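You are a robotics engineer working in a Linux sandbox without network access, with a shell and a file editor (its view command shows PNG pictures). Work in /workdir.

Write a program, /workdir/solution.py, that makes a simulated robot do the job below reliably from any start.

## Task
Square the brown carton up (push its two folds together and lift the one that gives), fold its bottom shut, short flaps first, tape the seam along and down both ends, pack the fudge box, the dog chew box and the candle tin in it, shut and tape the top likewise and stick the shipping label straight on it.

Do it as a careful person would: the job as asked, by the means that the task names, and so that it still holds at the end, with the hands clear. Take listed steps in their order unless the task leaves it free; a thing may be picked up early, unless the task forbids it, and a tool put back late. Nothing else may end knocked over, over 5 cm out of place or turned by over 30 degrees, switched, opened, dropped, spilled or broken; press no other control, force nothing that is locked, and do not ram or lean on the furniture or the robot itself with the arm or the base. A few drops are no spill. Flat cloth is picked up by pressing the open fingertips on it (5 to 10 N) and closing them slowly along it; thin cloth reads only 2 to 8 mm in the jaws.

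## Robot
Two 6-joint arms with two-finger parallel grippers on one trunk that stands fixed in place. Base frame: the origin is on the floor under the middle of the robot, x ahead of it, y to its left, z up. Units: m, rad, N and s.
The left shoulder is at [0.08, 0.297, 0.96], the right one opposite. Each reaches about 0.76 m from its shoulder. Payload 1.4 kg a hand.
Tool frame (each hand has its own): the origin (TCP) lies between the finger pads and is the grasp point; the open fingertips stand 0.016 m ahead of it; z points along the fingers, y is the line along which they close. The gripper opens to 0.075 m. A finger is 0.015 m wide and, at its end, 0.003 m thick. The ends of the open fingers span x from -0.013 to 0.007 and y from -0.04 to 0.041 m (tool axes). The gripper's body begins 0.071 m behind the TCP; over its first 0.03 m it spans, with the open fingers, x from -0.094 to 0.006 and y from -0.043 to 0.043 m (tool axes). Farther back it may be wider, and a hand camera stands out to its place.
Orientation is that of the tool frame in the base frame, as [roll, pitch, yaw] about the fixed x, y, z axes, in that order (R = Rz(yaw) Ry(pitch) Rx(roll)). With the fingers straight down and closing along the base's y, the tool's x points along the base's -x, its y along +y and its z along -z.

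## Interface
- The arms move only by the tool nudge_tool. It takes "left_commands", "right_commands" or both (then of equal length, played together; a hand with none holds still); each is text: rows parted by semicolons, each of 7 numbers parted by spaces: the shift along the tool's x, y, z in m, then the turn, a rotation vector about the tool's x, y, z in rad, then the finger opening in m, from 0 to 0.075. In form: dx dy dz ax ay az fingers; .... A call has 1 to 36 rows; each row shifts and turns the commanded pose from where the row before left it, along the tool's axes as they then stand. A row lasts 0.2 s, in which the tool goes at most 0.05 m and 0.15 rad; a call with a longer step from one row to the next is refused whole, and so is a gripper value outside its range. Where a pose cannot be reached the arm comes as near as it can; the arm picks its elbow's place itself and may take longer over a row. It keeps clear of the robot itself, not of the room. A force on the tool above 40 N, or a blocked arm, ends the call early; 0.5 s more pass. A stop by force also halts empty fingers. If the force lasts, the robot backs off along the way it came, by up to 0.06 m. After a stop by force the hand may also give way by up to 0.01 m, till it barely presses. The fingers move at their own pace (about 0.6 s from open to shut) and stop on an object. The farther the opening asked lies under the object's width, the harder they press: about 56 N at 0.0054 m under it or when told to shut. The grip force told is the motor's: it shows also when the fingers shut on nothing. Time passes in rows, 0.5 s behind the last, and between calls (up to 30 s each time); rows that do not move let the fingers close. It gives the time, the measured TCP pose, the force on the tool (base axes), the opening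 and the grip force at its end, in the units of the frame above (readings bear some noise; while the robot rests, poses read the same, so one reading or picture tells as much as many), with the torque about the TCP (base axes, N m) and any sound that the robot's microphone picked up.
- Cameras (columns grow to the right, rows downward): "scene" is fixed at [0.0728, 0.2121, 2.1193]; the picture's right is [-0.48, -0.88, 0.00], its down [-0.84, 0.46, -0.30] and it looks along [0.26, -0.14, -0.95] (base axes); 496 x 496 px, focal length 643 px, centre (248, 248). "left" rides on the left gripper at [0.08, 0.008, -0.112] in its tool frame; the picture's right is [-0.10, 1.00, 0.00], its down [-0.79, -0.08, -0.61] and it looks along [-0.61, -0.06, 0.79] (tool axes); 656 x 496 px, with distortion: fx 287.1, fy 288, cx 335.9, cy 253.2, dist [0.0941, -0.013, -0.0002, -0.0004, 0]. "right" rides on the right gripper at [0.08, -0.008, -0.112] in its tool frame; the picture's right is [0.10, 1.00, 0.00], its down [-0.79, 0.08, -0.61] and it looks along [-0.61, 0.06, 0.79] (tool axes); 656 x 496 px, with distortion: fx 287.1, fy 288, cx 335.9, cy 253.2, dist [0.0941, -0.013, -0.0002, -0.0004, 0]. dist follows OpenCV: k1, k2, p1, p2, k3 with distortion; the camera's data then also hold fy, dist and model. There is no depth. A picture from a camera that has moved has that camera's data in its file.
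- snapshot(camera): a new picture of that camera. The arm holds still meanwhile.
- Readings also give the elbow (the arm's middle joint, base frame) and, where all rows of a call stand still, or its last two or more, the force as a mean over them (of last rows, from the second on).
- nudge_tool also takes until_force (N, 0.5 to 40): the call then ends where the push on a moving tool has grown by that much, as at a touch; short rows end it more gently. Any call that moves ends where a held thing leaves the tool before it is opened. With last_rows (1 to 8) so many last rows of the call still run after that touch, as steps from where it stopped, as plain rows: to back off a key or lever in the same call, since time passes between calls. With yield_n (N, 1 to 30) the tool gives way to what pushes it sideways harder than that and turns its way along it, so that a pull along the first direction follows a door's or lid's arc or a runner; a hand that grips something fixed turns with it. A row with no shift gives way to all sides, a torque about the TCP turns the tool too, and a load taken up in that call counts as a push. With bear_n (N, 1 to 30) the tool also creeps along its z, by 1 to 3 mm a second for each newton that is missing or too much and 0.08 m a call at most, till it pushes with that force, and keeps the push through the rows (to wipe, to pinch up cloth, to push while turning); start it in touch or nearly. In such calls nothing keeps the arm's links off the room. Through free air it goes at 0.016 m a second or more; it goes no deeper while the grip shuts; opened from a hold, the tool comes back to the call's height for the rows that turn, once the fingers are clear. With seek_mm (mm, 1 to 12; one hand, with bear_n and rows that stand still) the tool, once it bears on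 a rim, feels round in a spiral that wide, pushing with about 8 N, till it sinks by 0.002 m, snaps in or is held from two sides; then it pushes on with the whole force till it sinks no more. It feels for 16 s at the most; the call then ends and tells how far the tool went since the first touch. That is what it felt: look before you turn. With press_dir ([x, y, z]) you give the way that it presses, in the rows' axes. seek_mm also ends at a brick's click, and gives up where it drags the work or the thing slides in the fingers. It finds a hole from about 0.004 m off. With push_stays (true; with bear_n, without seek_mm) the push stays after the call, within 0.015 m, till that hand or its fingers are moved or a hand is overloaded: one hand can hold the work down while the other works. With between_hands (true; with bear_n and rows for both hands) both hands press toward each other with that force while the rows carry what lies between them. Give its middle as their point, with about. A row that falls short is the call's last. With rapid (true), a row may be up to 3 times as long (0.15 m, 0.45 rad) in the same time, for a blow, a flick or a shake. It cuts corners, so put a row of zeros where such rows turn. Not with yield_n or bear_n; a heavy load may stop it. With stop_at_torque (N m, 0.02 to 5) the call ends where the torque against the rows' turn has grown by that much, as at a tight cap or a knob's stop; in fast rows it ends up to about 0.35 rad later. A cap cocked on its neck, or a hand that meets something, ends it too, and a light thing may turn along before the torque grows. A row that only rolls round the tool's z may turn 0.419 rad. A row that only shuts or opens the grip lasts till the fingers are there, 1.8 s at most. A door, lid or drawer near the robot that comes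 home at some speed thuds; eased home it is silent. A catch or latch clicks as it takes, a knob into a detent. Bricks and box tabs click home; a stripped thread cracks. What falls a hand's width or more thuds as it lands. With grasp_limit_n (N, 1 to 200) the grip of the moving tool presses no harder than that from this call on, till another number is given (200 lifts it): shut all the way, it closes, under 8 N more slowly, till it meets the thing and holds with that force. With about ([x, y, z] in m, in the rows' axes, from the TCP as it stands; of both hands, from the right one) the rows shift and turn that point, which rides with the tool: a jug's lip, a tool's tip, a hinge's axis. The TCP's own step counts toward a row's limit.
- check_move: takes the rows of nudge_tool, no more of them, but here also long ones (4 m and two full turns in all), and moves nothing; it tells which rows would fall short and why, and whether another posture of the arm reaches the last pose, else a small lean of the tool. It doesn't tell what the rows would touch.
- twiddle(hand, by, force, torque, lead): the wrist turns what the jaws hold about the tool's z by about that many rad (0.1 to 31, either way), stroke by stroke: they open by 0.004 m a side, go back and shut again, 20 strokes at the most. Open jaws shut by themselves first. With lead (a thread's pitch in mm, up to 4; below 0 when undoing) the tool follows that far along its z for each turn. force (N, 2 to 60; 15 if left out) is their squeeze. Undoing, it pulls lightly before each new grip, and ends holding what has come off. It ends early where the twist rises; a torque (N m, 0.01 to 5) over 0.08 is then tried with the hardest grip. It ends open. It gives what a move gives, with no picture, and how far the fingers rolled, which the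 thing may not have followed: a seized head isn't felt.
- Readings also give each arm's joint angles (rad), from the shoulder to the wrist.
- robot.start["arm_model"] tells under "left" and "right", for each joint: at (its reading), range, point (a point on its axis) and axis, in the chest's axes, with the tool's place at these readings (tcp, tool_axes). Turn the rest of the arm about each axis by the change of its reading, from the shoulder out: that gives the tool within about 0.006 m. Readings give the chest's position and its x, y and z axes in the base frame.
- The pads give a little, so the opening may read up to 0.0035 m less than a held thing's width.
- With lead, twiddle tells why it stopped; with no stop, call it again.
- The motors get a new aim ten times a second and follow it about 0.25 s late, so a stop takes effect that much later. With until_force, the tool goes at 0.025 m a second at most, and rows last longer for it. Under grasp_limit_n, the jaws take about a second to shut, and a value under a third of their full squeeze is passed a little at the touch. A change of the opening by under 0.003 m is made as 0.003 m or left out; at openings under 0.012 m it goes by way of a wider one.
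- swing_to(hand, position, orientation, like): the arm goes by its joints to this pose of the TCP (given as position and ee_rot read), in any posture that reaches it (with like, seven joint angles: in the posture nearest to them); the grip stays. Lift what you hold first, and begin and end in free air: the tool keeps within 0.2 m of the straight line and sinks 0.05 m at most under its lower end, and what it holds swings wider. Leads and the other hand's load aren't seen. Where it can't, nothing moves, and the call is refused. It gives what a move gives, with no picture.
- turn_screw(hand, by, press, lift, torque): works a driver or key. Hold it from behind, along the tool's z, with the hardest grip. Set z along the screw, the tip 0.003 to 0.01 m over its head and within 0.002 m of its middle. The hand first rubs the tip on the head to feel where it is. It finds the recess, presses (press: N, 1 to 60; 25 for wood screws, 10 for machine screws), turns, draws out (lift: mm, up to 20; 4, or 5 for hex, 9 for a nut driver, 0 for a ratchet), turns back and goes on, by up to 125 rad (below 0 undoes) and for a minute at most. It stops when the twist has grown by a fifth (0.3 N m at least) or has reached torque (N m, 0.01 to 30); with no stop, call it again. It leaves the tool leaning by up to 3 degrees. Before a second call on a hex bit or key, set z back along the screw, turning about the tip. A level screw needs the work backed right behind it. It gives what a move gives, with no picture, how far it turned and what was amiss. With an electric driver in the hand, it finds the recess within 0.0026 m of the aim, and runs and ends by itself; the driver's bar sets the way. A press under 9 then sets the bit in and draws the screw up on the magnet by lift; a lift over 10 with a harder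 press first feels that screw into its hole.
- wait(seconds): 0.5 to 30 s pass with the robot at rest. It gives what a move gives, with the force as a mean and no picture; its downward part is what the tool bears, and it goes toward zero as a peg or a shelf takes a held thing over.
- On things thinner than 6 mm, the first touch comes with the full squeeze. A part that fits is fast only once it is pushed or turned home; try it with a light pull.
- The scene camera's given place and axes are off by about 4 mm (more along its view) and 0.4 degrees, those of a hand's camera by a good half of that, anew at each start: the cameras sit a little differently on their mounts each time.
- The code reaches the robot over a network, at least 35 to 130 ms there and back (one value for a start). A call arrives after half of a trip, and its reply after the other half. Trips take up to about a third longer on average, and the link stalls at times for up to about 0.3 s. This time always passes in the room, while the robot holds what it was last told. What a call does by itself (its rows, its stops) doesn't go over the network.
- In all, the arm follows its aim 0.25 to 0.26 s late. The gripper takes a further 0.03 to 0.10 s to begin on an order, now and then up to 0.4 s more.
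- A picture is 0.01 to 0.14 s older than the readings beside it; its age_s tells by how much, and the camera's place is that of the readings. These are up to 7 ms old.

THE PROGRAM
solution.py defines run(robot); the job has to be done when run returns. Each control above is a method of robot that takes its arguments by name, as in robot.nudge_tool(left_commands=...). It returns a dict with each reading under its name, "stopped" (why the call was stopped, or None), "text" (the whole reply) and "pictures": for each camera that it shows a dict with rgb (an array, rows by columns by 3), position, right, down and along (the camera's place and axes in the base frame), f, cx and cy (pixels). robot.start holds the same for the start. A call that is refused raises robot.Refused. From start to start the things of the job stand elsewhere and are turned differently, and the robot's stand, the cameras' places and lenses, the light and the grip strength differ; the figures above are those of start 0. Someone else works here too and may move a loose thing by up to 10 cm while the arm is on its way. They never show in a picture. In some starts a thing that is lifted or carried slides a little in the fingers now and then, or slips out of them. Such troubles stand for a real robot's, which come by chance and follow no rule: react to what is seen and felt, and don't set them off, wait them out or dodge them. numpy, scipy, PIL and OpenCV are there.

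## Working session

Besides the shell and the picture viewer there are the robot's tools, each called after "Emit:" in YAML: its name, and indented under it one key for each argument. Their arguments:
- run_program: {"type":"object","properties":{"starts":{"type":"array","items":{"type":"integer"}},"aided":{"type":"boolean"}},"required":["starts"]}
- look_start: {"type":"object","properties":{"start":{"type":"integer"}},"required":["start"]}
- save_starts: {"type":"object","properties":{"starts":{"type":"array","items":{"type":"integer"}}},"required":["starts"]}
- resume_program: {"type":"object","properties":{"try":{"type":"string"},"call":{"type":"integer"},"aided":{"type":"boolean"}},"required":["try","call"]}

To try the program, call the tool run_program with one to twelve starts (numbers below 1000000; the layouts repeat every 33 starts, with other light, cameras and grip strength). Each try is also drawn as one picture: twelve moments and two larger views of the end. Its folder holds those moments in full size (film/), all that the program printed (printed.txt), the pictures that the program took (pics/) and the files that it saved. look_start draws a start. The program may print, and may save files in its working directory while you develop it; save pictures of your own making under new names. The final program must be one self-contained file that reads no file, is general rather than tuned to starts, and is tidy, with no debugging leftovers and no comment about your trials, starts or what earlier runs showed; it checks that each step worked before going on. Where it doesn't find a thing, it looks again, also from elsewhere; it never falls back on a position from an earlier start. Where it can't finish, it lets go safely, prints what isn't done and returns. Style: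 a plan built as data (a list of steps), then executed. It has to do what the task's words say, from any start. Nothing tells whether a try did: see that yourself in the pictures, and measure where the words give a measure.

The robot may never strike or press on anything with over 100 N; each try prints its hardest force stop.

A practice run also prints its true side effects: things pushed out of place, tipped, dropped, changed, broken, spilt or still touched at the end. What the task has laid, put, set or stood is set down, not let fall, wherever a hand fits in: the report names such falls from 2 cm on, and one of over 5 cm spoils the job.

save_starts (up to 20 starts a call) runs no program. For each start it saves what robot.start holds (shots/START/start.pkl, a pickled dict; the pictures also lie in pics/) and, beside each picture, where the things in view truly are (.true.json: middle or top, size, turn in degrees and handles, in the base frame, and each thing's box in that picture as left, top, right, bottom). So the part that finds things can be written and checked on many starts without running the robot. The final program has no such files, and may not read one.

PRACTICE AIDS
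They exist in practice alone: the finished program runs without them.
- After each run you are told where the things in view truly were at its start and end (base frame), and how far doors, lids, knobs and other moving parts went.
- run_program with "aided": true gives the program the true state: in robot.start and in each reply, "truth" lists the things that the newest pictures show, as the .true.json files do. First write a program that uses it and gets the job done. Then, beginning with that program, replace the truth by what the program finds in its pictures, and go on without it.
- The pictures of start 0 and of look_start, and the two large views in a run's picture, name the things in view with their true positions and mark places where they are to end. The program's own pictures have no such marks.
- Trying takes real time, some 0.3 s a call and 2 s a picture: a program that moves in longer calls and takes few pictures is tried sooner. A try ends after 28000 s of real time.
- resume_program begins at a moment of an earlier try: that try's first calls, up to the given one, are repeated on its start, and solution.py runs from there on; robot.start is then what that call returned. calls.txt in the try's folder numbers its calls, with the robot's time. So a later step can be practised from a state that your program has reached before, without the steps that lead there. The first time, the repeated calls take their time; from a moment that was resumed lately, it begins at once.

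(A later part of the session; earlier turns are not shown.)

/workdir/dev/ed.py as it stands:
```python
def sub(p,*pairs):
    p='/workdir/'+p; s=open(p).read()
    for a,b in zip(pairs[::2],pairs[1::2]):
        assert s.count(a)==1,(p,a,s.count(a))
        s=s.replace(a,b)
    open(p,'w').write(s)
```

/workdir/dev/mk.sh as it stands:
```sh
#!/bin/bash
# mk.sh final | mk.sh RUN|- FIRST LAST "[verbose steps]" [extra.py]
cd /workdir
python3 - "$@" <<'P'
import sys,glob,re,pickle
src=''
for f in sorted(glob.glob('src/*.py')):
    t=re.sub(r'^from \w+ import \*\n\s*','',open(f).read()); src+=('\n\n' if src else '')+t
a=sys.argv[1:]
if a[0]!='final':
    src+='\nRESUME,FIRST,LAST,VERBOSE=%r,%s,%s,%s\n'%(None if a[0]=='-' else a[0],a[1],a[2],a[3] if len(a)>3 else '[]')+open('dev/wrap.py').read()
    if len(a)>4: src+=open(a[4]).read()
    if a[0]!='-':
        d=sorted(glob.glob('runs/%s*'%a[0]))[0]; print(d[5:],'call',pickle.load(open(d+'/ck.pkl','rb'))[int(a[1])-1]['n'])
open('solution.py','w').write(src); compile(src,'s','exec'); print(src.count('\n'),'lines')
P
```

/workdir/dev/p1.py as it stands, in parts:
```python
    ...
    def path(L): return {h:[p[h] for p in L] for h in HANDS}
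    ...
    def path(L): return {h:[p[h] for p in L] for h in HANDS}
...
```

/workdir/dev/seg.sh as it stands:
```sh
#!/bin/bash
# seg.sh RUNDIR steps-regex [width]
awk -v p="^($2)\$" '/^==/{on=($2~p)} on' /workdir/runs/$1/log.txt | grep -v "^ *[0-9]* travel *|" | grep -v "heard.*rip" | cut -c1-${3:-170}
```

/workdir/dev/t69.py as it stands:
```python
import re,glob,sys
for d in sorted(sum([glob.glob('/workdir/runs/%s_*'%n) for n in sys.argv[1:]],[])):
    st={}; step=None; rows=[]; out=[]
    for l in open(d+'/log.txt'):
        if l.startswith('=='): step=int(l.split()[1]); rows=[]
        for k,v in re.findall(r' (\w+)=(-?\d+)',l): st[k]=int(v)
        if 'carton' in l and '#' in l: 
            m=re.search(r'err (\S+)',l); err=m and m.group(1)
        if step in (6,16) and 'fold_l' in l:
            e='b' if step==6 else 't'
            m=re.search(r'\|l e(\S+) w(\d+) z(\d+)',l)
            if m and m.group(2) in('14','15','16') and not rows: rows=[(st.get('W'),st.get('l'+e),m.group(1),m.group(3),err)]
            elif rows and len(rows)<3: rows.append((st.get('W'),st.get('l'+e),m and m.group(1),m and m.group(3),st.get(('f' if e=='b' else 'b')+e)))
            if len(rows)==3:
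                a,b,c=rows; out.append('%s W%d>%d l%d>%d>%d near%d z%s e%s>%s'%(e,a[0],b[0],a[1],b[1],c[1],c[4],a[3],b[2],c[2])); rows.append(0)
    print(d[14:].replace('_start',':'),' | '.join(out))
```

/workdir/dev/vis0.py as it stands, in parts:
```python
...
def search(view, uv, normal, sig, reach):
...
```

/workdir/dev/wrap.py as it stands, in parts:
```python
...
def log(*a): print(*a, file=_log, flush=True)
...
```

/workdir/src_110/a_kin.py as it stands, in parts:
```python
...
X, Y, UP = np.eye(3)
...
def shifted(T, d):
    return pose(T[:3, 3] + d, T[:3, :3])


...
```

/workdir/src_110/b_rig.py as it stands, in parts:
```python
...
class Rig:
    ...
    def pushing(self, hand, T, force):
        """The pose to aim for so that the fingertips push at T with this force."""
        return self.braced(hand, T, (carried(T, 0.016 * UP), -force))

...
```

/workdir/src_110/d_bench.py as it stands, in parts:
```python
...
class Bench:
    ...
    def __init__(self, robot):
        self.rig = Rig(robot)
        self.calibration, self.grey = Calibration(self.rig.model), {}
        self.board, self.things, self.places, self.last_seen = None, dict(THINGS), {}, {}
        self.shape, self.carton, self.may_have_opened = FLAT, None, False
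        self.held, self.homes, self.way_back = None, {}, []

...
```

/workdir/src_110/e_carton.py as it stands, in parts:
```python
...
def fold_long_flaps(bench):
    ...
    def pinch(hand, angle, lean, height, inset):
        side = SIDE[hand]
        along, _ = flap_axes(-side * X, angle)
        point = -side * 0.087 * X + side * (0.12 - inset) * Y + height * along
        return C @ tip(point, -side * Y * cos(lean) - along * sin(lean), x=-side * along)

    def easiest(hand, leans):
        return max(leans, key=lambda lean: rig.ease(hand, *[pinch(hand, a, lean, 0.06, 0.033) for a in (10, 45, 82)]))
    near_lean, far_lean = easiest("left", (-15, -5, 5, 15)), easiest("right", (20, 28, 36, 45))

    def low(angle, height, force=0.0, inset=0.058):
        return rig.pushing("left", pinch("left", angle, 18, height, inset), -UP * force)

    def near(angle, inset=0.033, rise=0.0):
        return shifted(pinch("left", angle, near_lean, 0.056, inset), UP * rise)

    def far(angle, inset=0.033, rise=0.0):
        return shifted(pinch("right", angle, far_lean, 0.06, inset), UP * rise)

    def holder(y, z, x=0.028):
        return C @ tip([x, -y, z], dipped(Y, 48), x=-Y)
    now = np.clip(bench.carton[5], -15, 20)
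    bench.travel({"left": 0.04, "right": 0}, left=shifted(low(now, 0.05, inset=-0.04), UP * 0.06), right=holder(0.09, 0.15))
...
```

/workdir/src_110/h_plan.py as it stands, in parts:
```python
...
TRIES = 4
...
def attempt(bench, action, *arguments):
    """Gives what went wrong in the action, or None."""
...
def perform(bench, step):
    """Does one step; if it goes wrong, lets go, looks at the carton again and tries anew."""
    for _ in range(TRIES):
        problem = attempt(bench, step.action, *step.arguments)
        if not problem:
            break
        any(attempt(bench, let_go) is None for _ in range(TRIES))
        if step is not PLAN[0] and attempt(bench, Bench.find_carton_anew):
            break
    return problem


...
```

```bash
cd /workdir/dev; (timeout 560 python3 mock.py "range(0,17)" 15 False > /tmp/m1.txt 2>&1 &) ; timeout 560 python3 mock.py "range(17,33)" 15 False > /tmp/m2.txt 2>&1; sleep 15; cut -c1-230 /tmp/m1.txt /tmp/m2.txt
```

```text
0 b [500 -64] calls 186 rows 1700 pics 64 t4 ['dog 93', 'tap 9'] fold_short_flaps: r lean 8 | fold_long_flaps: r lean 7 | press_long_flaps: r lean 7 | slide: l lean 10, r lean 11 | slide.watch: r lean 25 | tape_seam.watch: r lean 
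1 b [500  10] calls 191 rows 1800 pics 67 t4 ['can 86', 'drag', 'tap 26'] fold_short_flaps: r lean 8 | fold_long_flaps: r lean 7 | press_long_flaps: r lean 7 | slide: l lean 10, r lean 11 | slide.watch: r lean 25 | tape_seam.watch
2 b [450 -40] calls 191 rows 1776 pics 67 t5 ['can 66', 'drag', 'tap 9'] fold_short_flaps: r lean 8 | fold_long_flaps: r lean 7 | press_long_flaps: r lean 7 | slide: l lean 10, r lean 11 | slide.watch: r lean 25 | tape_seam.watch:
3 b [403 -75] calls 186 rows 1713 pics 64 t4 ['dog 64', 'tap 9'] fold_short_flaps: r lean 7 | fold_long_flaps: r lean 7 | press_long_flaps: r lean 6 | slide: l lean 9, r lean 11 | slide.watch: r lean 25 | tape_seam.watch: r lean 2
4 b [453 -33] calls 186 rows 1728 pics 64 t4 ['dog 46', 'tap 9'] fold_short_flaps: r lean 8 | fold_long_flaps: r lean 7 | press_long_flaps: r lean 7 | slide: l lean 10, r lean 11 | slide.watch: r lean 25 | tape_seam.watch: r lean 
5 b [404 -28] calls 187 rows 1752 pics 64 t4 ['dog 99', 'tap 11'] fold_short_flaps: r lean 7 | fold_long_flaps: r lean 7 | press_long_flaps: r lean 7 | slide: l lean 9, r lean 11 | slide.watch: r lean 25 | tape_seam.watch: r lean 
6 b [ 493 -130] calls 193 rows 1760 pics 67 t4 ['fud 78', 'dog 87', 'tap 9'] fold_short_flaps: r lean 8 | fold_long_flaps: r lean 7 | press_long_flaps: r lean 7 | slide: l lean 10, r lean 11 | slide.watch: r lean 25 | tape_seam.wa
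7 b [550 -40] calls 198 rows 1825 pics 70 t4 ['fud 50', 'can 39', 'drag', 'tap 9'] fold_short_flaps: r lean 10 | fold_long_flaps: r lean 10 | press_long_flaps: r lean 7 | slide: l lean 11, r lean 12 | slide.watch: r lean 24 | tape
8 b [ 447 -142] calls 191 rows 1816 pics 67 t4 ['can 35', 'drag', 'tap 9'] fold_short_flaps: r lean 8 | fold_long_flaps: r lean 7 | press_long_flaps: r lean 7 | slide: l lean 10, r lean 11 | slide.watch: r lean 25 | tape_seam.watc
9 b [499  30] calls 198 rows 1820 pics 70 t4 ['dog 66', 'can 75', 'drag', 'tap 44'] fold_short_flaps: r lean 8 | fold_long_flaps: r lean 7 | press_long_flaps: r lean 7 | slide: l lean 10, r lean 11 | slide.watch: r lean 25 | tape_
10 b [550 -40] calls 191 rows 1768 pics 67 t3 ['fud 50', 'drag', 'tap 9'] fold_short_flaps: r lean 10 | fold_long_flaps: r lean 10 | press_long_flaps: r lean 7 | slide: l lean 11, r lean 12 | slide.watch: r lean 24 | tape_seam.wat
11 b [450 -90] calls 186 rows 1709 pics 64 t3 ['dog 34', 'tap 9'] fold_short_flaps: r lean 8 | fold_long_flaps: r lean 7 | press_long_flaps: r lean 7 | slide: l lean 10, r lean 11 | slide.watch: r lean 25 | tape_seam.watch: r lean
12 b [ 550 -168] calls 192 rows 1765 pics 67 t4 ['fud 90', 'drag', 'tap 9'] square_up.watch: r lean 15 | fold_short_flaps: r lean 10 | fold_long_flaps: r lean 10 | press_long_flaps: r lean 7 | slide: l lean 11, r lean 12 | slide.w
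13 b [495 -16] calls 193 rows 1777 pics 67 t4 ['dog 88', 'can 34', 'tap 9'] fold_short_flaps: r lean 8 | fold_long_flaps: r lean 7 | press_long_flaps: r lean 7 | slide: l lean 10, r lean 11 | slide.watch: r lean 25 | tape_seam.wat
14 b [ 450 -140] calls 193 rows 1792 pics 67 t4 ['dog 87', 'can 28', 'tap 9'] fold_short_flaps: r lean 8 | fold_long_flaps: r lean 7 | press_long_flaps: r lean 7 | slide: l lean 10, r lean 11 | slide.watch: r lean 25 | tape_seam.w
15 b [ 548 -145] calls 192 rows 1749 pics 67 t4 ['fud 50', 'drag', 'tap 9'] fold_short_flaps: r lean 10 | fold_long_flaps: r lean 10 | press_long_flaps: r lean 7 | slide: l lean 11, r lean 12 | slide.watch: r lean 24 | tape_seam.w
16 b [399 -52] calls 187 rows 1746 pics 64 t5 ['dog 158', 'tap 9'] fold_short_flaps: r lean 7 | fold_long_flaps: r lean 6 | press_long_flaps: r lean 6 | slide: l lean 8, r lean 10 | slide.watch: r lean 25 | tape_seam.watch: r lean
17 b [450 -90] calls 186 rows 1714 pics 64 t4 ['dog 103', 'tap 9'] fold_short_flaps: r lean 8 | fold_long_flaps: r lean 7 | press_long_flaps: r lean 7 | slide: l lean 10, r lean 11 | slide.watch: r lean 25 | tape_seam.watch: r lea
18 b [454   0] calls 193 rows 1774 pics 67 t5 ['dog 65', 'can 35', 'tap 26'] fold_short_flaps: r lean 8 | fold_long_flaps: r lean 7 | press_long_flaps: r lean 7 | slide: l lean 10, r lean 11 | slide.watch: r lean 25 | tape_seam.wa
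19 b [550 -40] calls 198 rows 1812 pics 70 t5 ['fud 60', 'can 124', 'drag', 'tap 9'] fold_short_flaps: r lean 10 | fold_long_flaps: r lean 10 | press_long_flaps: r lean 7 | slide: l lean 11, r lean 12 | slide.watch: r lean 24 | ta
20 b [ 450 -140] calls 186 rows 1732 pics 64 t4 ['dog 21', 'tap 9'] fold_short_flaps: r lean 8 | fold_long_flaps: r lean 7 | press_long_flaps: r lean 7 | slide: l lean 10, r lean 11 | slide.watch: r lean 25 | tape_seam.watch: r le
21 b [ 500 -190] calls 193 rows 1776 pics 67 t4 ['fud 113', 'dog 11', 'tap 9'] square_up.watch: r lean 15 | fold_short_flaps: r lean 8 | fold_long_flaps: r lean 7 | press_long_flaps: r lean 7 | slide: l lean 10, r lean 11 | slide.
22 b [ 506 -148] calls 186 rows 1707 pics 64 t3 ['dog 60', 'tap 9'] fold_short_flaps: r lean 8 | fold_long_flaps: r lean 7 | press_long_flaps: r lean 7 | slide: l lean 10, r lean 11 | slide.watch: r lean 25 | tape_seam.watch: r le
23 b [500  10] calls 191 rows 1795 pics 67 t4 ['can 84', 'drag', 'tap 26'] fold_short_flaps: r lean 8 | fold_long_flaps: r lean 7 | press_long_flaps: r lean 7 | slide: l lean 10, r lean 11 | slide.watch: r lean 25 | tape_seam.watc
24 b [453 -41] calls 198 rows 1816 pics 70 t6 ['can 351', 'drag', 'tap 9', 'fud 29'] fold_short_flaps: r lean 8 | fold_long_flaps: r lean 7 | press_long_flaps: r lean 7 | slide: l lean 10, r lean 11 | slide.watch: r lean 25 | tape
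25 b [ 450 -140] calls 179 rows 1680 pics 61 t3 ['tap 9'] fold_short_flaps: r lean 8 | fold_long_flaps: r lean 7 | press_long_flaps: r lean 7 | slide: l lean 10, r lean 11 | slide.watch: r lean 25 | tape_seam.watch: r lean 24 | pa
26 b [447 -94] calls 198 rows 1811 pics 70 t4 ['dog 47', 'can 35', 'drag', 'tap 9'] fold_short_flaps: r lean 8 | fold_long_flaps: r lean 7 | press_long_flaps: r lean 7 | slide: l lean 10, r lean 11 | slide.watch: r lean 25 | tape_
27 b [ 453 -172] calls 185 rows 1718 pics 64 t3 ['dog 101', 'tap 9'] square_up.watch: r lean 15 | fold_short_flaps: r lean 8 | fold_long_flaps: r lean 7 | press_long_flaps: r lean 7 | slide: l lean 10, r lean 11 | slide.watch: r l
28 b [500 -39] calls 186 rows 1727 pics 64 t3 ['dog 77', 'tap 9'] fold_short_flaps: r lean 8 | fold_long_flaps: r lean 7 | press_long_flaps: r lean 7 | slide: l lean 10, r lean 11 | slide.watch: r lean 25 | tape_seam.watch: r lean
29 b [456 -24] calls 193 rows 1819 pics 67 t4 ['fud 124', 'dog 51', 'tap 9'] fold_short_flaps: r lean 8 | fold_long_flaps: r lean 7 | press_long_flaps: r lean 7 | slide: l lean 10, r lean 11 | slide.watch: r lean 25 | tape_seam.wa
30 b [457  -3] calls 193 rows 1794 pics 67 t4 ['dog 96', 'can 34', 'tap 25'] fold_short_flaps: r lean 8 | fold_long_flaps: r lean 7 | press_long_flaps: r lean 7 | slide: l lean 10, r lean 11 | slide.watch: r lean 25 | tape_seam.wa
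31 b [ 449 -168] calls 197 rows 1825 pics 70 t5 ['dog 30', 'can 36', 'drag', 'tap 9'] square_up.watch: r lean 15 | fold_short_flaps: r lean 8 | fold_long_flaps: r lean 7 | press_long_flaps: r lean 7 | slide: l lean 10, r lean 11 |
32 b [546 -41] calls 184 rows 1726 pics 64 t4 ['drag', 'tap 9'] fold_short_flaps: r lean 9 | fold_long_flaps: r lean 10 | press_long_flaps: r lean 7 | slide: l lean 11, r lean 12 | slide.watch: r lean 24 | tape_seam.watch: r lean 
```

```bash
cd /workdir/dev; grep -c TROUBLE /tmp/m1.txt /tmp/m2.txt; cp -r ../src /tmp/src_snap; (timeout 1500 python3 mock.py "range(0,17)" 21 True > /tmp/m1.txt 2>&1 &) ; (timeout 1500 python3 mock.py "range(17,33)" 21 True > /tmp/m2.txt 2>&1 &); cd ..; python3 dev/t69.py 110 105
```

```text
/tmp/m1.txt:0
/tmp/m2.txt:0
105:101 b W89>90 l93>91>93 near32 z940 e4,-5,14>19,-8,23 | t W90>90 l90>88>91 near40 z858 e5,-4,13>8,-2,14
105:105 b W88>89 l89>90>91 near39 z940 e5,-3,14>11,-5,16 | t W90>90 l88>85>90 near42 z857 e5,-3,13>7,-1,13
105:106 
105:107 b W88>88 l88>88>90 near40 z941 e4,-3,15>7,-4,17 | t W90>90 l86>83>88 near41 z858 e4,-4,13>6,-3,13
105:111 b W90>90 l92>90>92 near35 z939 e4,-5,13>16,-7,21 | t W90>90 l90>88>91 near40 z857 e4,-6,12>9,-6,13
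105:113 b W88>88 l87>87>90 near40 z942 e6,-6,15>9,-6,18 | t W90>90 l86>84>89 near42 z857 e6,-5,13>7,-5,13
105:114 b W91>91 l86>80>87 near37 z940 e5,-4,14>15,-6,21 | t W88>88 l89>82>88 near32 z857 e2,-4,12>26,-8,15
105:115 b W88>88 l88>88>90 near41 z940 e3,-4,14>5,-4,16 | t W90>90 l86>83>88 near42 z857 e3,-3,13>5,-3,13
105:116 b W88>89 l89>89>90 near39 z939 e4,-3,14>10,-6,18 | t W90>90 l88>85>89 near42 z856 e5,-4,12>5,-2,13
105:117 b W89>91 l89>86>90 near40 z940 e5,-6,14>9,-7,17 | t W90>90 l88>85>90 near42 z857 e6,-4,12>6,-3,13
105:118 b W91>92 l90>84>88 near32 z940 e4,-3,15>22,-4,24 | t W90>90 l89>86>90 near41 z857 e3,-5,13>5,-4,14
105:99 
110:132 b W88>88 l87>87>90 near41 z941 e4,-5,15>7,-5,17 | t W90>90 l87>84>89 near42 z857 e5,-4,12>7,-3,12
110:139 b W88>89 l90>90>90 near39 z940 e5,-3,14>9,-6,19 | t W88>88 l88>81>84 near12 z857 e4,-1,12>48,-9,34
110:152 b W88>88 l87>87>89 near40 z942 e6,-2,16>9,-5,18 | t W90>90 l86>82>88 near41 z859 e5,-4,15>7,-5,15
110:153 b W88>88 l89>89>90 near39 z941 e4,-4,15>10,-6,18 | t W90>90 l88>84>90 near42 z857 e4,-2,13>6,-2,12
110:154 b W88>88 l90>90>91 near39 z940 e6,-4,15>12,-7,19 | t W88>88 l90>84>90 near36 z856 e5,-4,11>21,-7,14
110:155 b W89>90 l91>88>90 near40 z938 e4,-5,13>11,-6,16 | t W90>90 l87>84>89 near41 z857 e6,-3,12>7,-3,13
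110:156 b W91>92 l91>85>90 near34 z941 e4,-4,15>21,-3,23
110:158 b W88>88 l90>90>90 near39 z939 e5,-1,12>12,-5,17 | t W88>88 l87>79>81 near6 z857 e5,-2,12>55,-13,39
110:159 b W88>89 l89>89>90 near39 z941 e5,-2,15>10,-4,18 | t W90>90 l90>87>91 near41 z856 e5,-4,11>8,-4,13
110:161 b W89>90 l87>84>88 near40 z942 e4,-3,16>7,-4,19 | t W90>90 l87>84>89 near42 z857 e5,-2,13>6,-2,14
110:163 b W89>90 l88>86>89 near38 z941 e5,-5,16>8,-5,18 | t W90>90 l86>83>88 near40 z858 e6,-4,14>8,-4,13
110:164 b W88>89 l88>89>90 near39 z941 e5,-5,15>8,-6,20 | t W88>88 l89>83>90 near37 z856 e5,-5,11>18,-6,13
```

```bash
cd /workdir; dev/seg.sh runs/110_start158 "16" 200 | head -70
```

```text
awk: fatal: cannot open file `/workdir/runs/runs/110_start158/log.txt' for reading: No such file or directory
```

```bash
cd /workdir; dev/seg.sh 110_start158 "16" 170 | head -60
```

```text
== 16 fold the long top flaps
   292 fold_l |l e0,2,1 w40 z904 |r e3,1,2 w0 z899
   293 fold_l lt=87 rt=94 |l e7,-2,12 w15 z857 |r e3,4,8 w0 z849
   294 fold_l C[495,-59,800 y-88 t90] Fu[445,-119,773 y89 t0] Do[379,-119,775 y92 t0] Ti[409,-4,775 y91 t0] bt=0 lt=79 |l e5,-2,12 w3 z857
   295 fold_l C[546,-76,809 y-87 t82] Fu[494,-138,794 y90 t9] Do[429,-139,805 y93 t9] Ti[457,-24,791 y93 t9] bt=6 lt=81 |l e55,-13,39 w4 z882
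  TROUBLE the near flap jams
   296 let_go C[502,-59,801 y-88 t90] Fu[454,-119,773 y90 t0] Do[387,-121,775 y92 t0] Ti[416,-5,776 y92 t0] bt=-1 ft=-1 lt=79 |l e8,-1,4 w3 z859
   297 let_go C[502,-59,801 y-87 t90] Fu[453,-119,773 y90 t0] Ti[415,-5,776 y92 t0] lt=100 rt=91 |r e5,3,11 w0 z841
   298 let_go C[501,-58,800 y-87 t90] Do[386,-120,775 y93 t0] Ti[414,-5,775 y92 t0] rt=60 |l e2,3,-5 w15 z898
   299 let_go C[497,-54,800 y-86 t90] Fu[451,-116,773 y92 t0] Do[384,-119,775 y94 t0] Ti[409,-3,775 y94 t0] lt=99 |l e1,1,0 w35 z898 |r e5,2,2 w35 z844
   300 let_go lt=58 |l e-1,1,-5 w35 z945 |r e-1,2,-8 w35 z903
  #42 carton 404,-61,4,93,62,0,65,-3 s0.60 d0.4 err -3,-11,0,0,5,1,5,-2
   309 fold_l |l e-1,1,0 w40 z902 |r e1,0,3 w0 z901
   310 fold_l lt=87 rt=93 |l e6,-4,12 w15 z857 |r e3,4,9 w0 z850
   311 fold_l C[499,-55,800 y-86 t90] Fu[452,-117,773 y91 t0] Do[385,-120,775 y94 t0] Ti[412,-4,775 y94 t0] lt=79 |l e5,-4,12 w3 z857
   312 fold_l C[550,-71,811 y-85 t82] Fu[501,-136,798 y93 t11] Do[435,-139,810 y95 t11] Ti[459,-24,793 y95 t10] bt=5 lt=80 |l e55,-13,41 w4 z884
  TROUBLE the near flap jams
   313 let_go C[503,-56,801 y-86 t90] Fu[456,-118,773 y91 t0] Do[389,-121,775 y94 t0] Ti[416,-5,776 y94 t0] bt=-1 |l e6,-2,4 w3 z858
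   314 let_go C[502,-56,801 y-86 t90] Fu[456,-117,773 y92 t0] Ti[415,-5,775 y94 t0] lt=99 rt=92 |r e6,3,12 w0 z842
   315 let_go C[502,-56,800 y-86 t90] rt=91 |l e-1,1,-4 w15 z898
   316 let_go C[498,-53,800 y-84 t90] Fu[454,-116,773 y93 t0] Do[387,-122,775 y96 t0] Ti[410,-5,775 y95 t0] lt=98 rt=60 |l e0,0,0 w35 z899 |r e4,1,3 w35 z845
   317 let_go lt=58 |l e0,0,-3 w35 z948 |r e0,-3,-5 w35 z906
  #43 carton 406,-63,6,93,62,0,65,0 s0.59 d0.4 err -3,-10,0,0,5,1,5,1
   326 fold_l |l e-1,0,-1 w40 z902 |r e2,0,4 w0 z901
   327 fold_l lt=87 rt=93 |l e4,-6,13 w15 z857 |r e1,1,10 w0 z850
   328 fold_l Ti[410,-5,775 y96 t0] lt=81 |l e4,-6,12 w3 z856
   329 fold_l C[522,-54,802 y-82 t90] Fu[480,-119,775 y95 t1] Do[414,-126,777 y97 t1] Ti[433,-9,776 y97 t0] bt=35 lt=88 |l e25,-8,14 w3 z856
   330 fold_l C[511,-57,800 y-84 t90] Fu[468,-120,773 y93 t0] Do[401,-125,775 y96 t0] Ti[424,-8,775 y96 t0] bt=38 rt=91 |r e1,1,-3 w45 z910
   331 fold_l C[502,-60,800 y-86 t90] Fu[458,-121,773 y92 t0] Do[391,-126,775 y95 t0] Ti[416,-9,775 y94 t0] bt=40 ft=4 lt=89 |r e3,1,-2 w3 z911
   332 fold_l C[501,-59,801 y-85 t90] Fu[457,-121,773 y92 t0] Do[390,-126,775 y95 t0] Ti[415,-9,776 y95 t0] bt=24 ft=79 lt=90 rt=89 |l e9,-6,12 w3 z856 |r e6,0,10 w3 z861
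   333 fold_l C[501,-61,800 y-86 t90] Fu[457,-122,773 y92 t0] Do[389,-127,775 y94 t0] Ti[415,-10,775 y94 t0] bt=21 ft=61 lt=89 rt=88 |l e-1,-1,1 w20 z858 |r e5,-1,-1 w3 z
   334 fold_l C[498,-63,800 y-86 t90] Fu[454,-124,773 y92 t0] Do[387,-128,775 y95 t0] Ti[412,-12,775 y95 t0] ft=50 |l e-1,-2,-3 w40 z902 |r e2,-2,-2 w3 z889
   335 fold_l C[496,-62,801 y-85 t90] Fu[451,-123,773 y93 t0] Do[384,-128,775 y95 t0] Ti[407,-11,776 y95 t0] bt=18 ft=49 |l e0,-1,-2 w3 z904
   336 fold_l C[497,-62,800 y-85 t90] Fu[452,-123,773 y93 t0] Do[384,-127,775 y95 t0] Ti[408,-11,775 y95 t0] bt=81 ft=50 rt=90 |l e0,-1,6 w3 z859
   337 fold_l C[497,-62,800 y-86 t90] Fu[452,-123,773 y92 t0] Do[385,-127,775 y95 t0] Ti[409,-11,775 y94 t0] bt=46 ft=44 rt=89 |l e0,1,-2 w12 z887 |r e0,-1,-2 w13 z891
   338 fold_l C[498,-62,800 y-86 t90] bt=40 ft=40 |l e0,-2,-4 w20 z977 |r e-1,4,1 w20 z985
  #44 carton 405,-69,4,92,95,50,86,39 s0.79 d0.4 err -4,-10,0,0,6,10,-2,-1
   342 END t671 cpu3
```

```bash
cd /workdir; python3 - <<'P'
import sys; sys.path.insert(0,'dev')
from ed import sub
sub('src/d_bench.py','''        self.held, self.homes, self.way_back = None, {}, []''','''        self.held, self.homes, self.way_back, self.failed_tries = None, {}, [], 0''')
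sub('src/h_plan.py','''    for _ in range(TRIES):
        problem = attempt(''','''    for bench.failed_tries in range(TRIES):
        problem = attempt(''')
sub('src/e_carton.py','''    near_lean, far_lean = easiest("left", (-15, -5, 5, 15)), easiest("right", (20, 28, 36, 45))

    def low(angle, height, force=0.0, inset=0.058):
        return rig.pushing("left", pinch("left", angle, 18, height, inset), -UP * force)
''','''    near_lean, far_lean = easiest("left", (-15, -5, 5, 15)), easiest("right", (20, 28, 36, 45))
    # Walls past square leave a gap beside the short flap, which the fingertip then has to hold lower.
    sink = np.interp(bench.carton[3], (89.5, 91.5), (0, 0.004)) + (0, 0.003, -0.003, 0.005)[bench.failed_tries]

    def low(angle, height, force=0.0, inset=0.058):
        return rig.pushing("left", shifted(pinch("left", angle, 18, height, inset), -UP * sink), -UP * force)
''')
P
cat > dev/t72.py <<'P'
import re,glob,sys
for d in sorted(sum([glob.glob('/workdir/runs/%s_*'%n) for n in sys.argv[1:]],[])):
    out=[]; cur=[]
    for l in list(open(d+'/log.txt'))+['==']:
        m=re.search(r'roll_s.*true\((-?\d+),(-?\d+),(-?\d+) th(-?\d+)\) mine\((-?\d+),(-?\d+),(-?\d+)',l)
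        if m: cur.append([int(v) for v in m.groups()])
        elif cur and (l.startswith('==') or '#' in l):
            pts=[cur[0],cur[1],cur[len(cur)//2],cur[-7],cur[-4]] if len(cur)>10 else cur
            out.append(' '.join('%d/%d'%(p[0],p[4]) for p in pts)); cur=[]
    print(d[14:].replace('_start',':'),' | '.join(out))
P
python3 dev/t72.py 105 110
```

```text
105:101 -4/0 -5/2 0/3 -1/-4 2/1 | -9/-3 -1/3 0/-1 2/-5 5/1
105:105 4/-4 7/1 1/2 -3/-3 1/-1 | -4/-1 0/3 -2/0 -1/-3 3/3
105:106 
105:107 -7/-2 -2/3 -3/0 0/0 3/3 | -8/-2 0/4 -5/1 -21/-17 -20/-6 | -8/-2 -2/3 -4/2 -2/2 2/6
105:111 2/3 0/-1 5/5 -5/-5 1/0 | -8/-2 -5/0 -6/2 -2/2 -1/6
105:113 2/-3 8/3 3/2 4/-4 5/1 | -4/0 2/3 2/2 5/-3 10/2
105:114 3/-2 2/2 2/3 -3/-4 1/-4 | -1/-1 2/3 -5/-1 -6/-4 -4/-1
105:115 0/-4 4/-1 7/-2 4/-6 9/-2 | -8/-4 1/3 3/-2 6/-2 25/25
105:116 -4/-2 2/2 2/4 6/-1 8/3 | 0/-1 4/2 -2/1 -2/-1 1/4
105:117 0/0 2/2 1/2 0/-2 0/2 | -3/-4 0/0 -1/3 -10/-2 -4/3
105:118 4/5 1/0 3/2 1/-4 1/-1 | -4/-2 -2/1 -4/2 -8/-3 -3/1
105:99 
110:132 -1/-4 2/0 0/2 7/-5 6/-5 | -5/-5 4/-1 6/4 -3/-3 3/3
110:139 5/7 0/1 1/2 -3/-6 -2/-5 | -4/0 2/3 -7/3 -9/-3 -2/3
110:152 -5/0 1/4 -3/1 2/1 5/4 | -7/-1 -3/4 1/1 4/1 10/6
110:153 4/0 4/2 1/2 -3/-1 2/2 | 1/-2 5/3 -2/5 -3/4 2/10
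110:154 -4/-2 -1/0 1/3 0/-2 3/4 | -7/-3 -1/3 -2/5 -6/-2 1/3
110:155 11/-4 15/0 15/1 14/-3 18/2 | -2/-1 2/2 2/2 4/-1 7/2 | -3/-3 1/2 -3/1 -3/-2 0/3
110:156 1/4 1/2 -4/5 -7/-5 -5/-1
110:158 3/-1 4/2 2/2 -5/-6 -1/-2 | 0/-2 6/2 -6/2 -8/-2 -2/4
110:159 -3/0 0/3 -1/3 -2/-2 2/4 | -4/-1 2/3 -8/2 -6/0 -3/5
110:161 7/-3 10/1 11/2 11/0 13/3 | -11/0 -6/5 -2/5 1/2 6/7
110:163 12/1 12/0 0/3 -3/-4 -1/0 | -4/-1 0/4 -1/1 1/0 4/5
110:164 -4/-1 -1/3 3/2 0/-3 6/0 | -4/-3 1/2 -2/1 -3/-3 1/1
```

```bash
cd /workdir; for s in 155 161; do dev/seg.sh 110_start$s "9" 200 | grep -v "hold_s\|heard" | sed -n 1,24p | cut -c1-200; done
```

```text
== 9 tape the bottom
  #19 tap 492,-368,10 s0.91 d0.4 err 0,-4,0
   149 pick |r e-1,1,1 w55 z763
  #20 tap 493,-370,10 s0.95 d0.8 err 0,-5,0
   151 pick G[489,-365,777 y9 t0] |r e-1,0,0 w22 z762
   152 carry G[494,-386,781 y57 t2] |r e-6,-2,-13 w22 z769
   153 set_do G[499,-385,777 y57 t0] |r e-2,-1,3 w22 z763
   154 set_do |r e-2,0,3 w55 z763
   155 set_do |r e-3,1,-9 w55 z838
  #21 tap 503,-388,56 s0.94 d0.4 err 1,-4,-1
  carry tape gun 503,-389,57
  #22 carton 429,-110,55,90,89,94,90,95 s0.72 d0.2 err 2,2,0,0,-1,4,0,4
  #23 tap 504,-388,56 s0.78 d0.2 err 1,-4,0
   168 pick |r e-2,-1,1 w55 z754
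  #24 tap 504,-387,56 s0.90 d0.1 err 1,-3,0
   170 pick G[498,-384,777 y56 t0] |r e-4,0,0 w22 z753
   171 take_g G[494,-389,900 y56 t4] |r e-9,-6,-23 w22 z880
   172 take_g C[374,-184,884 y-35 t90] G[475,-402,1056 y49 t96] |r e-3,-4,-30 w22 z1120
  take_gun 5,1,4,1,-13,16 s0.97
   175 roll_s true(11,-168,-44 th-19) mine(-4,-168,-39 th-20) |r e1,-7,-28 w22 z1075
   176 roll_s true(15,-140,-44 th-18) mine(0,-133,-38 th-20) |r e27,-28,-21 w22 z1077
   177 roll_s true(18,-138,-28 th-19) mine(1,-133,-24 th-20) |r e28,-26,-21 w22 z1091
   178 roll_s true(16,-138,-22 th-18) mine(2,-132,-17 th-19) |r e30,-27,-28 w22 z1099
   179 roll_s true(18,-139,-11 th-16) mine(3,-133,-5 th-17) |r e30,-27,-26 w22 z1114
== 9 tape the bottom
  #18 tap 450,-406,11 s0.99 d0.4 err -6,-5,0
   141 pick |r e2,-1,2 w55 z764
  #19 tap 451,-406,371 s0.95 d0.7 err -5,-5,0
   143 pick G[454,-401,777 y12 t0] |r e0,-1,0 w22 z762
   144 carry G[460,-405,787 y53 t1] |r e-8,-1,-8 w22 z774
   145 set_do G[466,-405,777 y53 t0] |r e-1,-1,3 w22 z763
   146 set_do |r e-1,-2,3 w55 z763
   147 set_do |r e-2,-1,-3 w55 z844
  #20 tap 462,-411,53 s0.98 d0.4 err -6,-6,-1
  carry tape gun 463,-408,53
   149 travel bt=0 |l e0,2,3 w75 z1050
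  #21 carton 429,-111,54,92,92,89,88,85 s0.51 d0.3 err -1,-2,-1,2,2,-1,-2,-6
   158 travel C[383,-178,884 y-35 t90] |r e1,-2,6 w55 z834
  #22 tap 463,-411,53 s0.75 d0.3 err -5,-6,-1
   160 pick |r e1,-1,4 w55 z757
  #23 tap 464,-409,53 s0.88 d0.1 err -4,-5,0
   162 pick G[467,-406,777 y54 t0] |r e0,-1,3 w22 z756
   163 take_g G[462,-411,901 y54 t3] |r e-7,-5,-19 w22 z884
   164 take_g G[485,-400,1060 y62 t93] |r e-3,-4,-29 w22 z1121
  take_gun 3,1,3,3,-4,15 s0.86
   167 roll_s true(7,-170,-38 th-20) mine(-3,-167,-36 th-20) |r e2,-5,-25 w22 z1077
   168 roll_s true(10,-140,-42 th-19) mine(1,-134,-39 th-20) |r e28,-26,-21 w22 z1074
   169 roll_s true(13,-139,-27 th-19) mine(3,-134,-24 th-20) |r e29,-25,-20 w22 z1091
```

```bash
cd /workdir; sed -n 120,349p src/c_see.py
```

```text
            inner, outer = mask - cv2.erode(mask, disc), cv2.dilate(mask, disc) - mask
            score = score + cv2.matchTemplate(maps[colour], inner / inner.sum() - outer / outer.sum(), cv2.TM_CCORR)
        _, best, _, (i, j) = cv2.minMaxLoc(score)
        found.append((best, centre[0] + (i - span) * cell, centre[1] + (j - span) * cell, heading))
    return np.array(max(found)[1:])


def climb(views, shape, x, steps):
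    """Varies the parameters by these steps, and then finer ones, till the shape covers its colours best."""
    maps = [{c: v.like(c) * v.free for c in shape(x)} for v in views]

    def score(x):
        return sum(np.sum(m[c], where=v.cover(pieces).view(bool))
                   for c, pieces in shape(x).items() for v, m in zip(views, maps))
    best = score(x)
    for scale in (1, 0.5, 0.25, 0.125):
        for _ in range(12):
            start = x
            for d in np.diag(steps)[np.nonzero(steps)] * scale:
                best, x = max([(best, x), (score(x + d), x + d), (score(x - d), x - d)], key=lambda s: s[0])
            if x is start:
                break
    return x


def edges(view, colour, pieces, reach):
    """Points along the pieces' silhouette with their normals, and how far out the colour really ends."""
    pixels, rows, first = view.project(np.vstack(pieces)), [], 0
    for piece in pieces:
        hull = first + cv2.convexHull(pixels[first:first + len(piece)].astype(np.float32), returnPoints=False).ravel()
        for a, b in zip(hull, np.roll(hull, -1)):
            count = int(np.linalg.norm(pixels[b] - pixels[a]) / 4) + 1
            rows += [(a, b, (k + 0.5) / count) for k in range(count)]
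        first += len(piece)
    a, b, k = np.array(rows).T
    mix = np.zeros((len(rows), len(pixels)))
    mix[np.arange(len(rows)), a.astype(int)] += 1 - k
    mix[np.arange(len(rows)), b.astype(int)] += k
    along = pixels[b.astype(int)] - pixels[a.astype(int)]
    normal = along[:, ::-1] * [1, -1] / (np.linalg.norm(along, axis=1, keepdims=True) + 1e-9)
    offsets = np.arange(-reach - 2, reach + 2.1, 0.5)
    line = (mix @ pixels)[:, None] + normal[:, None] * offsets[:, None]
    beyond = view.read(view.cover(pieces), (mix @ pixels + 2.5 * normal)[None])[0] == 0
    free = view.read(view.free, line) > 0
    profile = view.read(view.like(colour), line)
    windows = np.lib.stride_tricks.sliding_window_view(profile, 10, axis=1)
    contrast = windows[..., 0] - windows[..., 9]
    where = offsets[:-9] + 0.5 * ((windows.sum(-1) - 10 * windows[..., 9]) / np.maximum(contrast, 0.1) - 0.5)
    contrast = contrast * (free[:, :-9] & free[:, 9:] & (windows[..., 4] > 0) & (windows[..., 5] <= 0))
    pick = np.arange(len(rows)), np.argmax(np.minimum(contrast, 1) * np.exp(-(offsets[4:-5] / reach) ** 2), axis=1)
    keep = beyond & free[:, len(offsets) // 2]
    return mix[keep], normal[keep], where[pick][keep], (contrast[pick] > 0.8)[keep]


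Fit = namedtuple("Fit", "x information support")


def refine(views, shape, x, spread, reaches=(10, 6, 4, 3, 3), mean=None):
    """Draws the shape's silhouette onto the colour edges; spread is how far each parameter may stray."""
    mean, spread = x if mean is None else mean, np.array(spread, float)
    for reach in reaches:
        shapes = [shape(x + d) for d in np.vstack([0 * spread, np.diag(spread) * 1e-3])]
        J, offsets, hits, leeway = [], [], [], []
        for view, colour in itertools.product(views, shapes[0]):
            mix, normal, offset, hit = edges(view, colour, shapes[0][colour], reach)
            pixels = np.array([view.project(np.vstack(s[colour])) for s in shapes])
            J.append(((mix @ (pixels[1:] - pixels[0])) * normal).sum(-1).T * 1e3)
            offsets.append(offset * hit)
            hits.append(hit)
            distance = np.linalg.norm(mix @ np.vstack(shapes[0][colour]) - view.place[:3, 3], axis=1)
            leeway.append(np.maximum(1.5, 0.0015 * view.K[0, 0] / distance))
        J, offsets, hits, leeway = map(np.concatenate, (J, offsets, hits, leeway))
        step = np.zeros(len(x))
        for _ in range(5):
            weight = 0.3 * hits / (1 + ((offsets - J @ step) / (0.35 * reach)) ** 2) ** 2
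            H = J.T @ (J * weight[:, None])
            step = np.linalg.solve(H + np.eye(len(x)), J.T @ (weight * offsets) - (x - mean) / spread)
        x = x + step * spread
    support = np.sum(hits & (np.abs(offsets - J @ step) < leeway)) / max(len(hits), 20)
    return Fit(x, H / np.outer(spread, spread), support)


def doubt(fit):
    """How unsure the fit's place on the board is."""
    return np.sqrt(np.trace(np.linalg.inv(fit.information + 1e-3 * np.eye(len(fit.x)))[:2, :2]))


# ---------------------------------------------------------------- the things

def frame(x, height=0.0):
    return pose([x[0], x[1], BOARD + height], rot(UP, x[2]))


def rigid(**parts):
    """The shape of a thing that only shifts and turns on the board."""
    return lambda x: {colour: [carried(frame(x), p) for p in pieces] for colour, pieces in parts.items()}


def sheet(y0, y1, half, z0, z1):
    return np.array([[-half, y0, z0], [half, y0, z0], [-half, y1, z1], [half, y1, z1]])


def flap_axes(outward, angle):
    """The directions along and out of a flap that is folded inward by this angle from upright."""
    return UP * cos(angle) - outward * sin(angle), outward * cos(angle) + UP * sin(angle)


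# The carton's own y runs along its seams to the left. Its fourth parameter is the angle between its walls.
HALF_WIDTH, HALF_LENGTH, FLAP = 0.0875, 0.1225, 0.085
INVERTED, UPRIGHT = 0.187, 0.1045
PACKING_BOARD = rigid(grey=[box((-0.1853, 0.1853), (-0.46, 0.46), (-0.008, 0))])
FLAT = rigid(brown=[sheet(0.2023, 0.035, 0.1337, 0.007, 0.0125), sheet(0.035, -0.2033, 0.1372, 0.0125, 0.0125),
                    sheet(0.2023, -0.032, 0.1363, 0.002, 0.002), sheet(-0.038, -0.2033, 0.1325, 0.002, 0.008),
                    sheet(0.2055, -0.206, 0.05, 0.006, 0.011)])


def under_wall(flat):
    """The place of the flat carton's lower long wall."""
    return flat + 0.085 * level(flat[2] + 90)


def lying(x):
    """The opened carton on its side."""
    under = sheet(-HALF_LENGTH, HALF_LENGTH, 0.136, 0, 0)
    return rigid(brown=[np.vstack([under, under + 2 * HALF_WIDTH * np.array([0, -cos(x[3]), sin(x[3])])])])(x)


class Standing(namedtuple("Standing", "hinge")):
    """The carton on end; x[4:] are the angles of the left, near, right and far flaps."""

    def __call__(self, x):
        across, along = HALF_WIDTH * np.array([sin(x[3]), -cos(x[3]), 0]), HALF_LENGTH * Y
        foot = np.array([along + across, along - across, -along - across, across - along])
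        rim = foot + UP * self.hinge
        flaps = [np.array([p, q] * 2) + np.outer([0, 0, FLAP, FLAP], flap_axes(unit(np.cross(q - p, UP)), angle)[0])
                 for p, q, angle in zip(rim, np.roll(rim, -1, axis=0), x[4:])]
        return rigid(brown=[np.vstack([foot, rim + UP * 0.001])] + flaps)(x)


# A thing is seen by its coloured pieces, which lie mostly at one level; width is that of its grip.
Thing = namedtuple("Thing", "colour pieces level headings body width")


def small_box(colour, length, width, height):
    pieces = [box((-length / 2, length / 2), (-width / 2, width / 2), (0, height))]
    return Thing(colour, pieces, 0.6 * height, range(0, 180, 10), pieces, width)


FUDGE, CHEWS, TIN, GUN, LABEL = "fudge box", "dog chew box", "candle tin", "tape gun", "shipping label"
HANDLE = box((-0.152, -0.024), (-0.0275, -0.0065), (0.014, 0.044))
GUN_RED = [HANDLE, drum(0.037, 0.01, 0.036, [0.053])]
GUN_BODY = [HANDLE, drum(0.037, 0.01, 0.055, (0, 0.055)), box((0.06, 0.154), (-0.063, 0.0), (0, 0.058))]
ON_EDGE = pose([0, -0.029, 0.049], rot(Y, -22) @ rot(X, -90))
LABEL_FACE = box((-0.057, 0.057), (-0.038, 0.038), [0.075])
THINGS = {
    FUDGE: small_box("pink", 0.11, 0.052, 0.036),
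    CHEWS: small_box("yellow", 0.1, 0.055, 0.04),
    TIN: Thing("teal", [drum(0, 0, 0.023, [0.04])], 0.04, [0], [drum(0, 0, 0.0275, (0, 0.04))], 0.055),
    GUN: Thing("red", GUN_RED, 0.044, range(0, 360, 8), GUN_BODY, 0.022),
    LABEL: Thing("white", [LABEL_FACE], 0.075, range(-40, 41, 8),
                 [LABEL_FACE, box((-0.034, 0.085), (-0.06, 0.06), (0, 0.075))], 0)}
TIPPED = {
    FUDGE: small_box("pink", 0.11, 0.036, 0.052),
    CHEWS: small_box("yellow", 0.1, 0.04, 0.055),
    GUN: Thing("red", [carried(ON_EDGE, piece) for piece in GUN_RED], 0.04, range(0, 360, 8),
               [carried(ON_EDGE, piece) for piece in GUN_BODY], 0.055)}


def postures(name):
    return [kinds[name] for kinds in (THINGS, TIPPED) if name in kinds]


def body(thing, x):
    return [carried(frame(x), piece) for piece in thing.body]


# ---------------------------------------------------------------- calibration

ARM_SPREAD = np.r_[0.02, 0.015, 0.015, 0.05, 0.05, 0.05, [0.008] * 3, [0.009] * 3, 0.002, 0.002, 0.005, [0.004] * 3]
SCENE_SPREAD = np.array([0.004, 0.004, 0.012, 0.007, 0.007, 0.007])
Sighting = namedtuple("Sighting", "camera place joints fit")


def resect(view, carton, board, turn):
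    """Fits the camera's displacement and the board's place to a view of the flat carton."""
    def shape(x, with_board=True):
        T = view.place @ inverse(twist(x[:6])) @ inverse(view.place)
        parts = {**FLAT(carton), **(PACKING_BOARD(x[6:]) if with_board else {})}
        return {colour: [carried(T, p) for p in pieces] for colour, pieces in parts.items()}
    start, spread = np.r_[np.zeros(6), board], [0.02] * 3 + [0.1] * 3 + [0.004, 0.004, 0.5]
    x = climb([view], lambda x: shape(x, False), start, np.r_[0, 0, 0, [turn] * 3, 0, 0, 0])
    x = refine([view], lambda x: shape(x, False), x, spread, (16, 12, 8, 5), start).x
    return refine([view], shape, x, spread, (8, 5, 3, 3), start)


class Calibration:
    """The errors of the arms' readings and of the cameras' mounts, as found from sightings of the flat carton."""

    def __init__(self, model):
        self.model, self.arm = model, dict(model)
        self.mount = {camera: np.eye(4) for camera in (*HANDS, "scene")}

    def place(self, camera, given, joints):
        """Where a camera truly is."""
        if camera != "scene":
            given = self.arm[camera].fk(joints) @ inverse(self.model[camera].fk(joints)) @ given
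        return given @ self.mount[camera]

    def solve(self, sightings, carton, board):
        """Gives the true places of the carton and the board, and how badly each sighting fits."""
        spread = np.r_[ARM_SPREAD, ARM_SPREAD, SCENE_SPREAD, 0.03, 0.03, 3, 0.01, 0.01, 1]
        floor = np.diag(np.r_[[0.0005] * 3, [0.001] * 3, 0.0005, 0.0005, 0.05] ** 2)
        roots = []
        for s in sightings:
            values, vectors = np.linalg.eigh(s.fit.information @ np.linalg.inv(np.eye(9) + floor @ s.fit.information))
            roots.append(np.sqrt(np.maximum(values, 0))[:, None] * vectors.T)

        def errors(z):
            p = z * spread
            for hand, a in zip(HANDS, (p[:18], p[18:36])):
                self.arm[hand], self.mount[hand] = self.model[hand].corrected(a[:6], a[6:12]), twist(a[12:])
            self.mount["scene"] = twist(p[36:42])
            back = frame(carton) @ inverse(frame(carton + p[42:45]))
            seen = [untwist(inverse(s.place) @ back @ self.place(s.camera, s.place, s.joints)) for s in sightings]
            return np.array([root @ (np.r_[d, board + p[45:]] - s.fit.x) for root, d, s in zip(roots, seen, sightings)])
        z = least_squares(lambda z: np.r_[errors(z).ravel(), z], np.zeros(len(spread)),
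                          loss="soft_l1", f_scale=2.5, max_nfev=25).x
        misfit, p = np.linalg.norm(errors(z), axis=1), z * spread
        B = frame(carton + p[42:45]) @ inverse(frame(carton)) @ frame(board + p[45:])
        return carton + p[42:45], np.r_[B[:2, 3], heading_of(B[:3, 0])], misfit
```

```bash
cd /workdir; sleep 240; wc -l /tmp/m1.txt /tmp/m2.txt; python3 - <<'P'
import re
for f in ('/tmp/m1.txt','/tmp/m2.txt'):
    for l in open(f):
        hits=[(seg.split(':')[0].split('] ')[-1].strip(),re.findall(r'[lr]-stand \d+',seg)) for seg in l.split(' | ') if 'stand ' in seg and re.search(r'[lr]-stand',seg)]
        if hits or 'TROUBLE' in l: print(l[:3],hits,l if 'TROUBLE' in l else '')
P
```

```text
  17 /tmp/m1.txt
  16 /tmp/m2.txt
  33 total
```

```bash
cd /workdir; cp -r src src_111; dev/mk.sh - 0 99 "['all']"
```

```text
1960 lines
```

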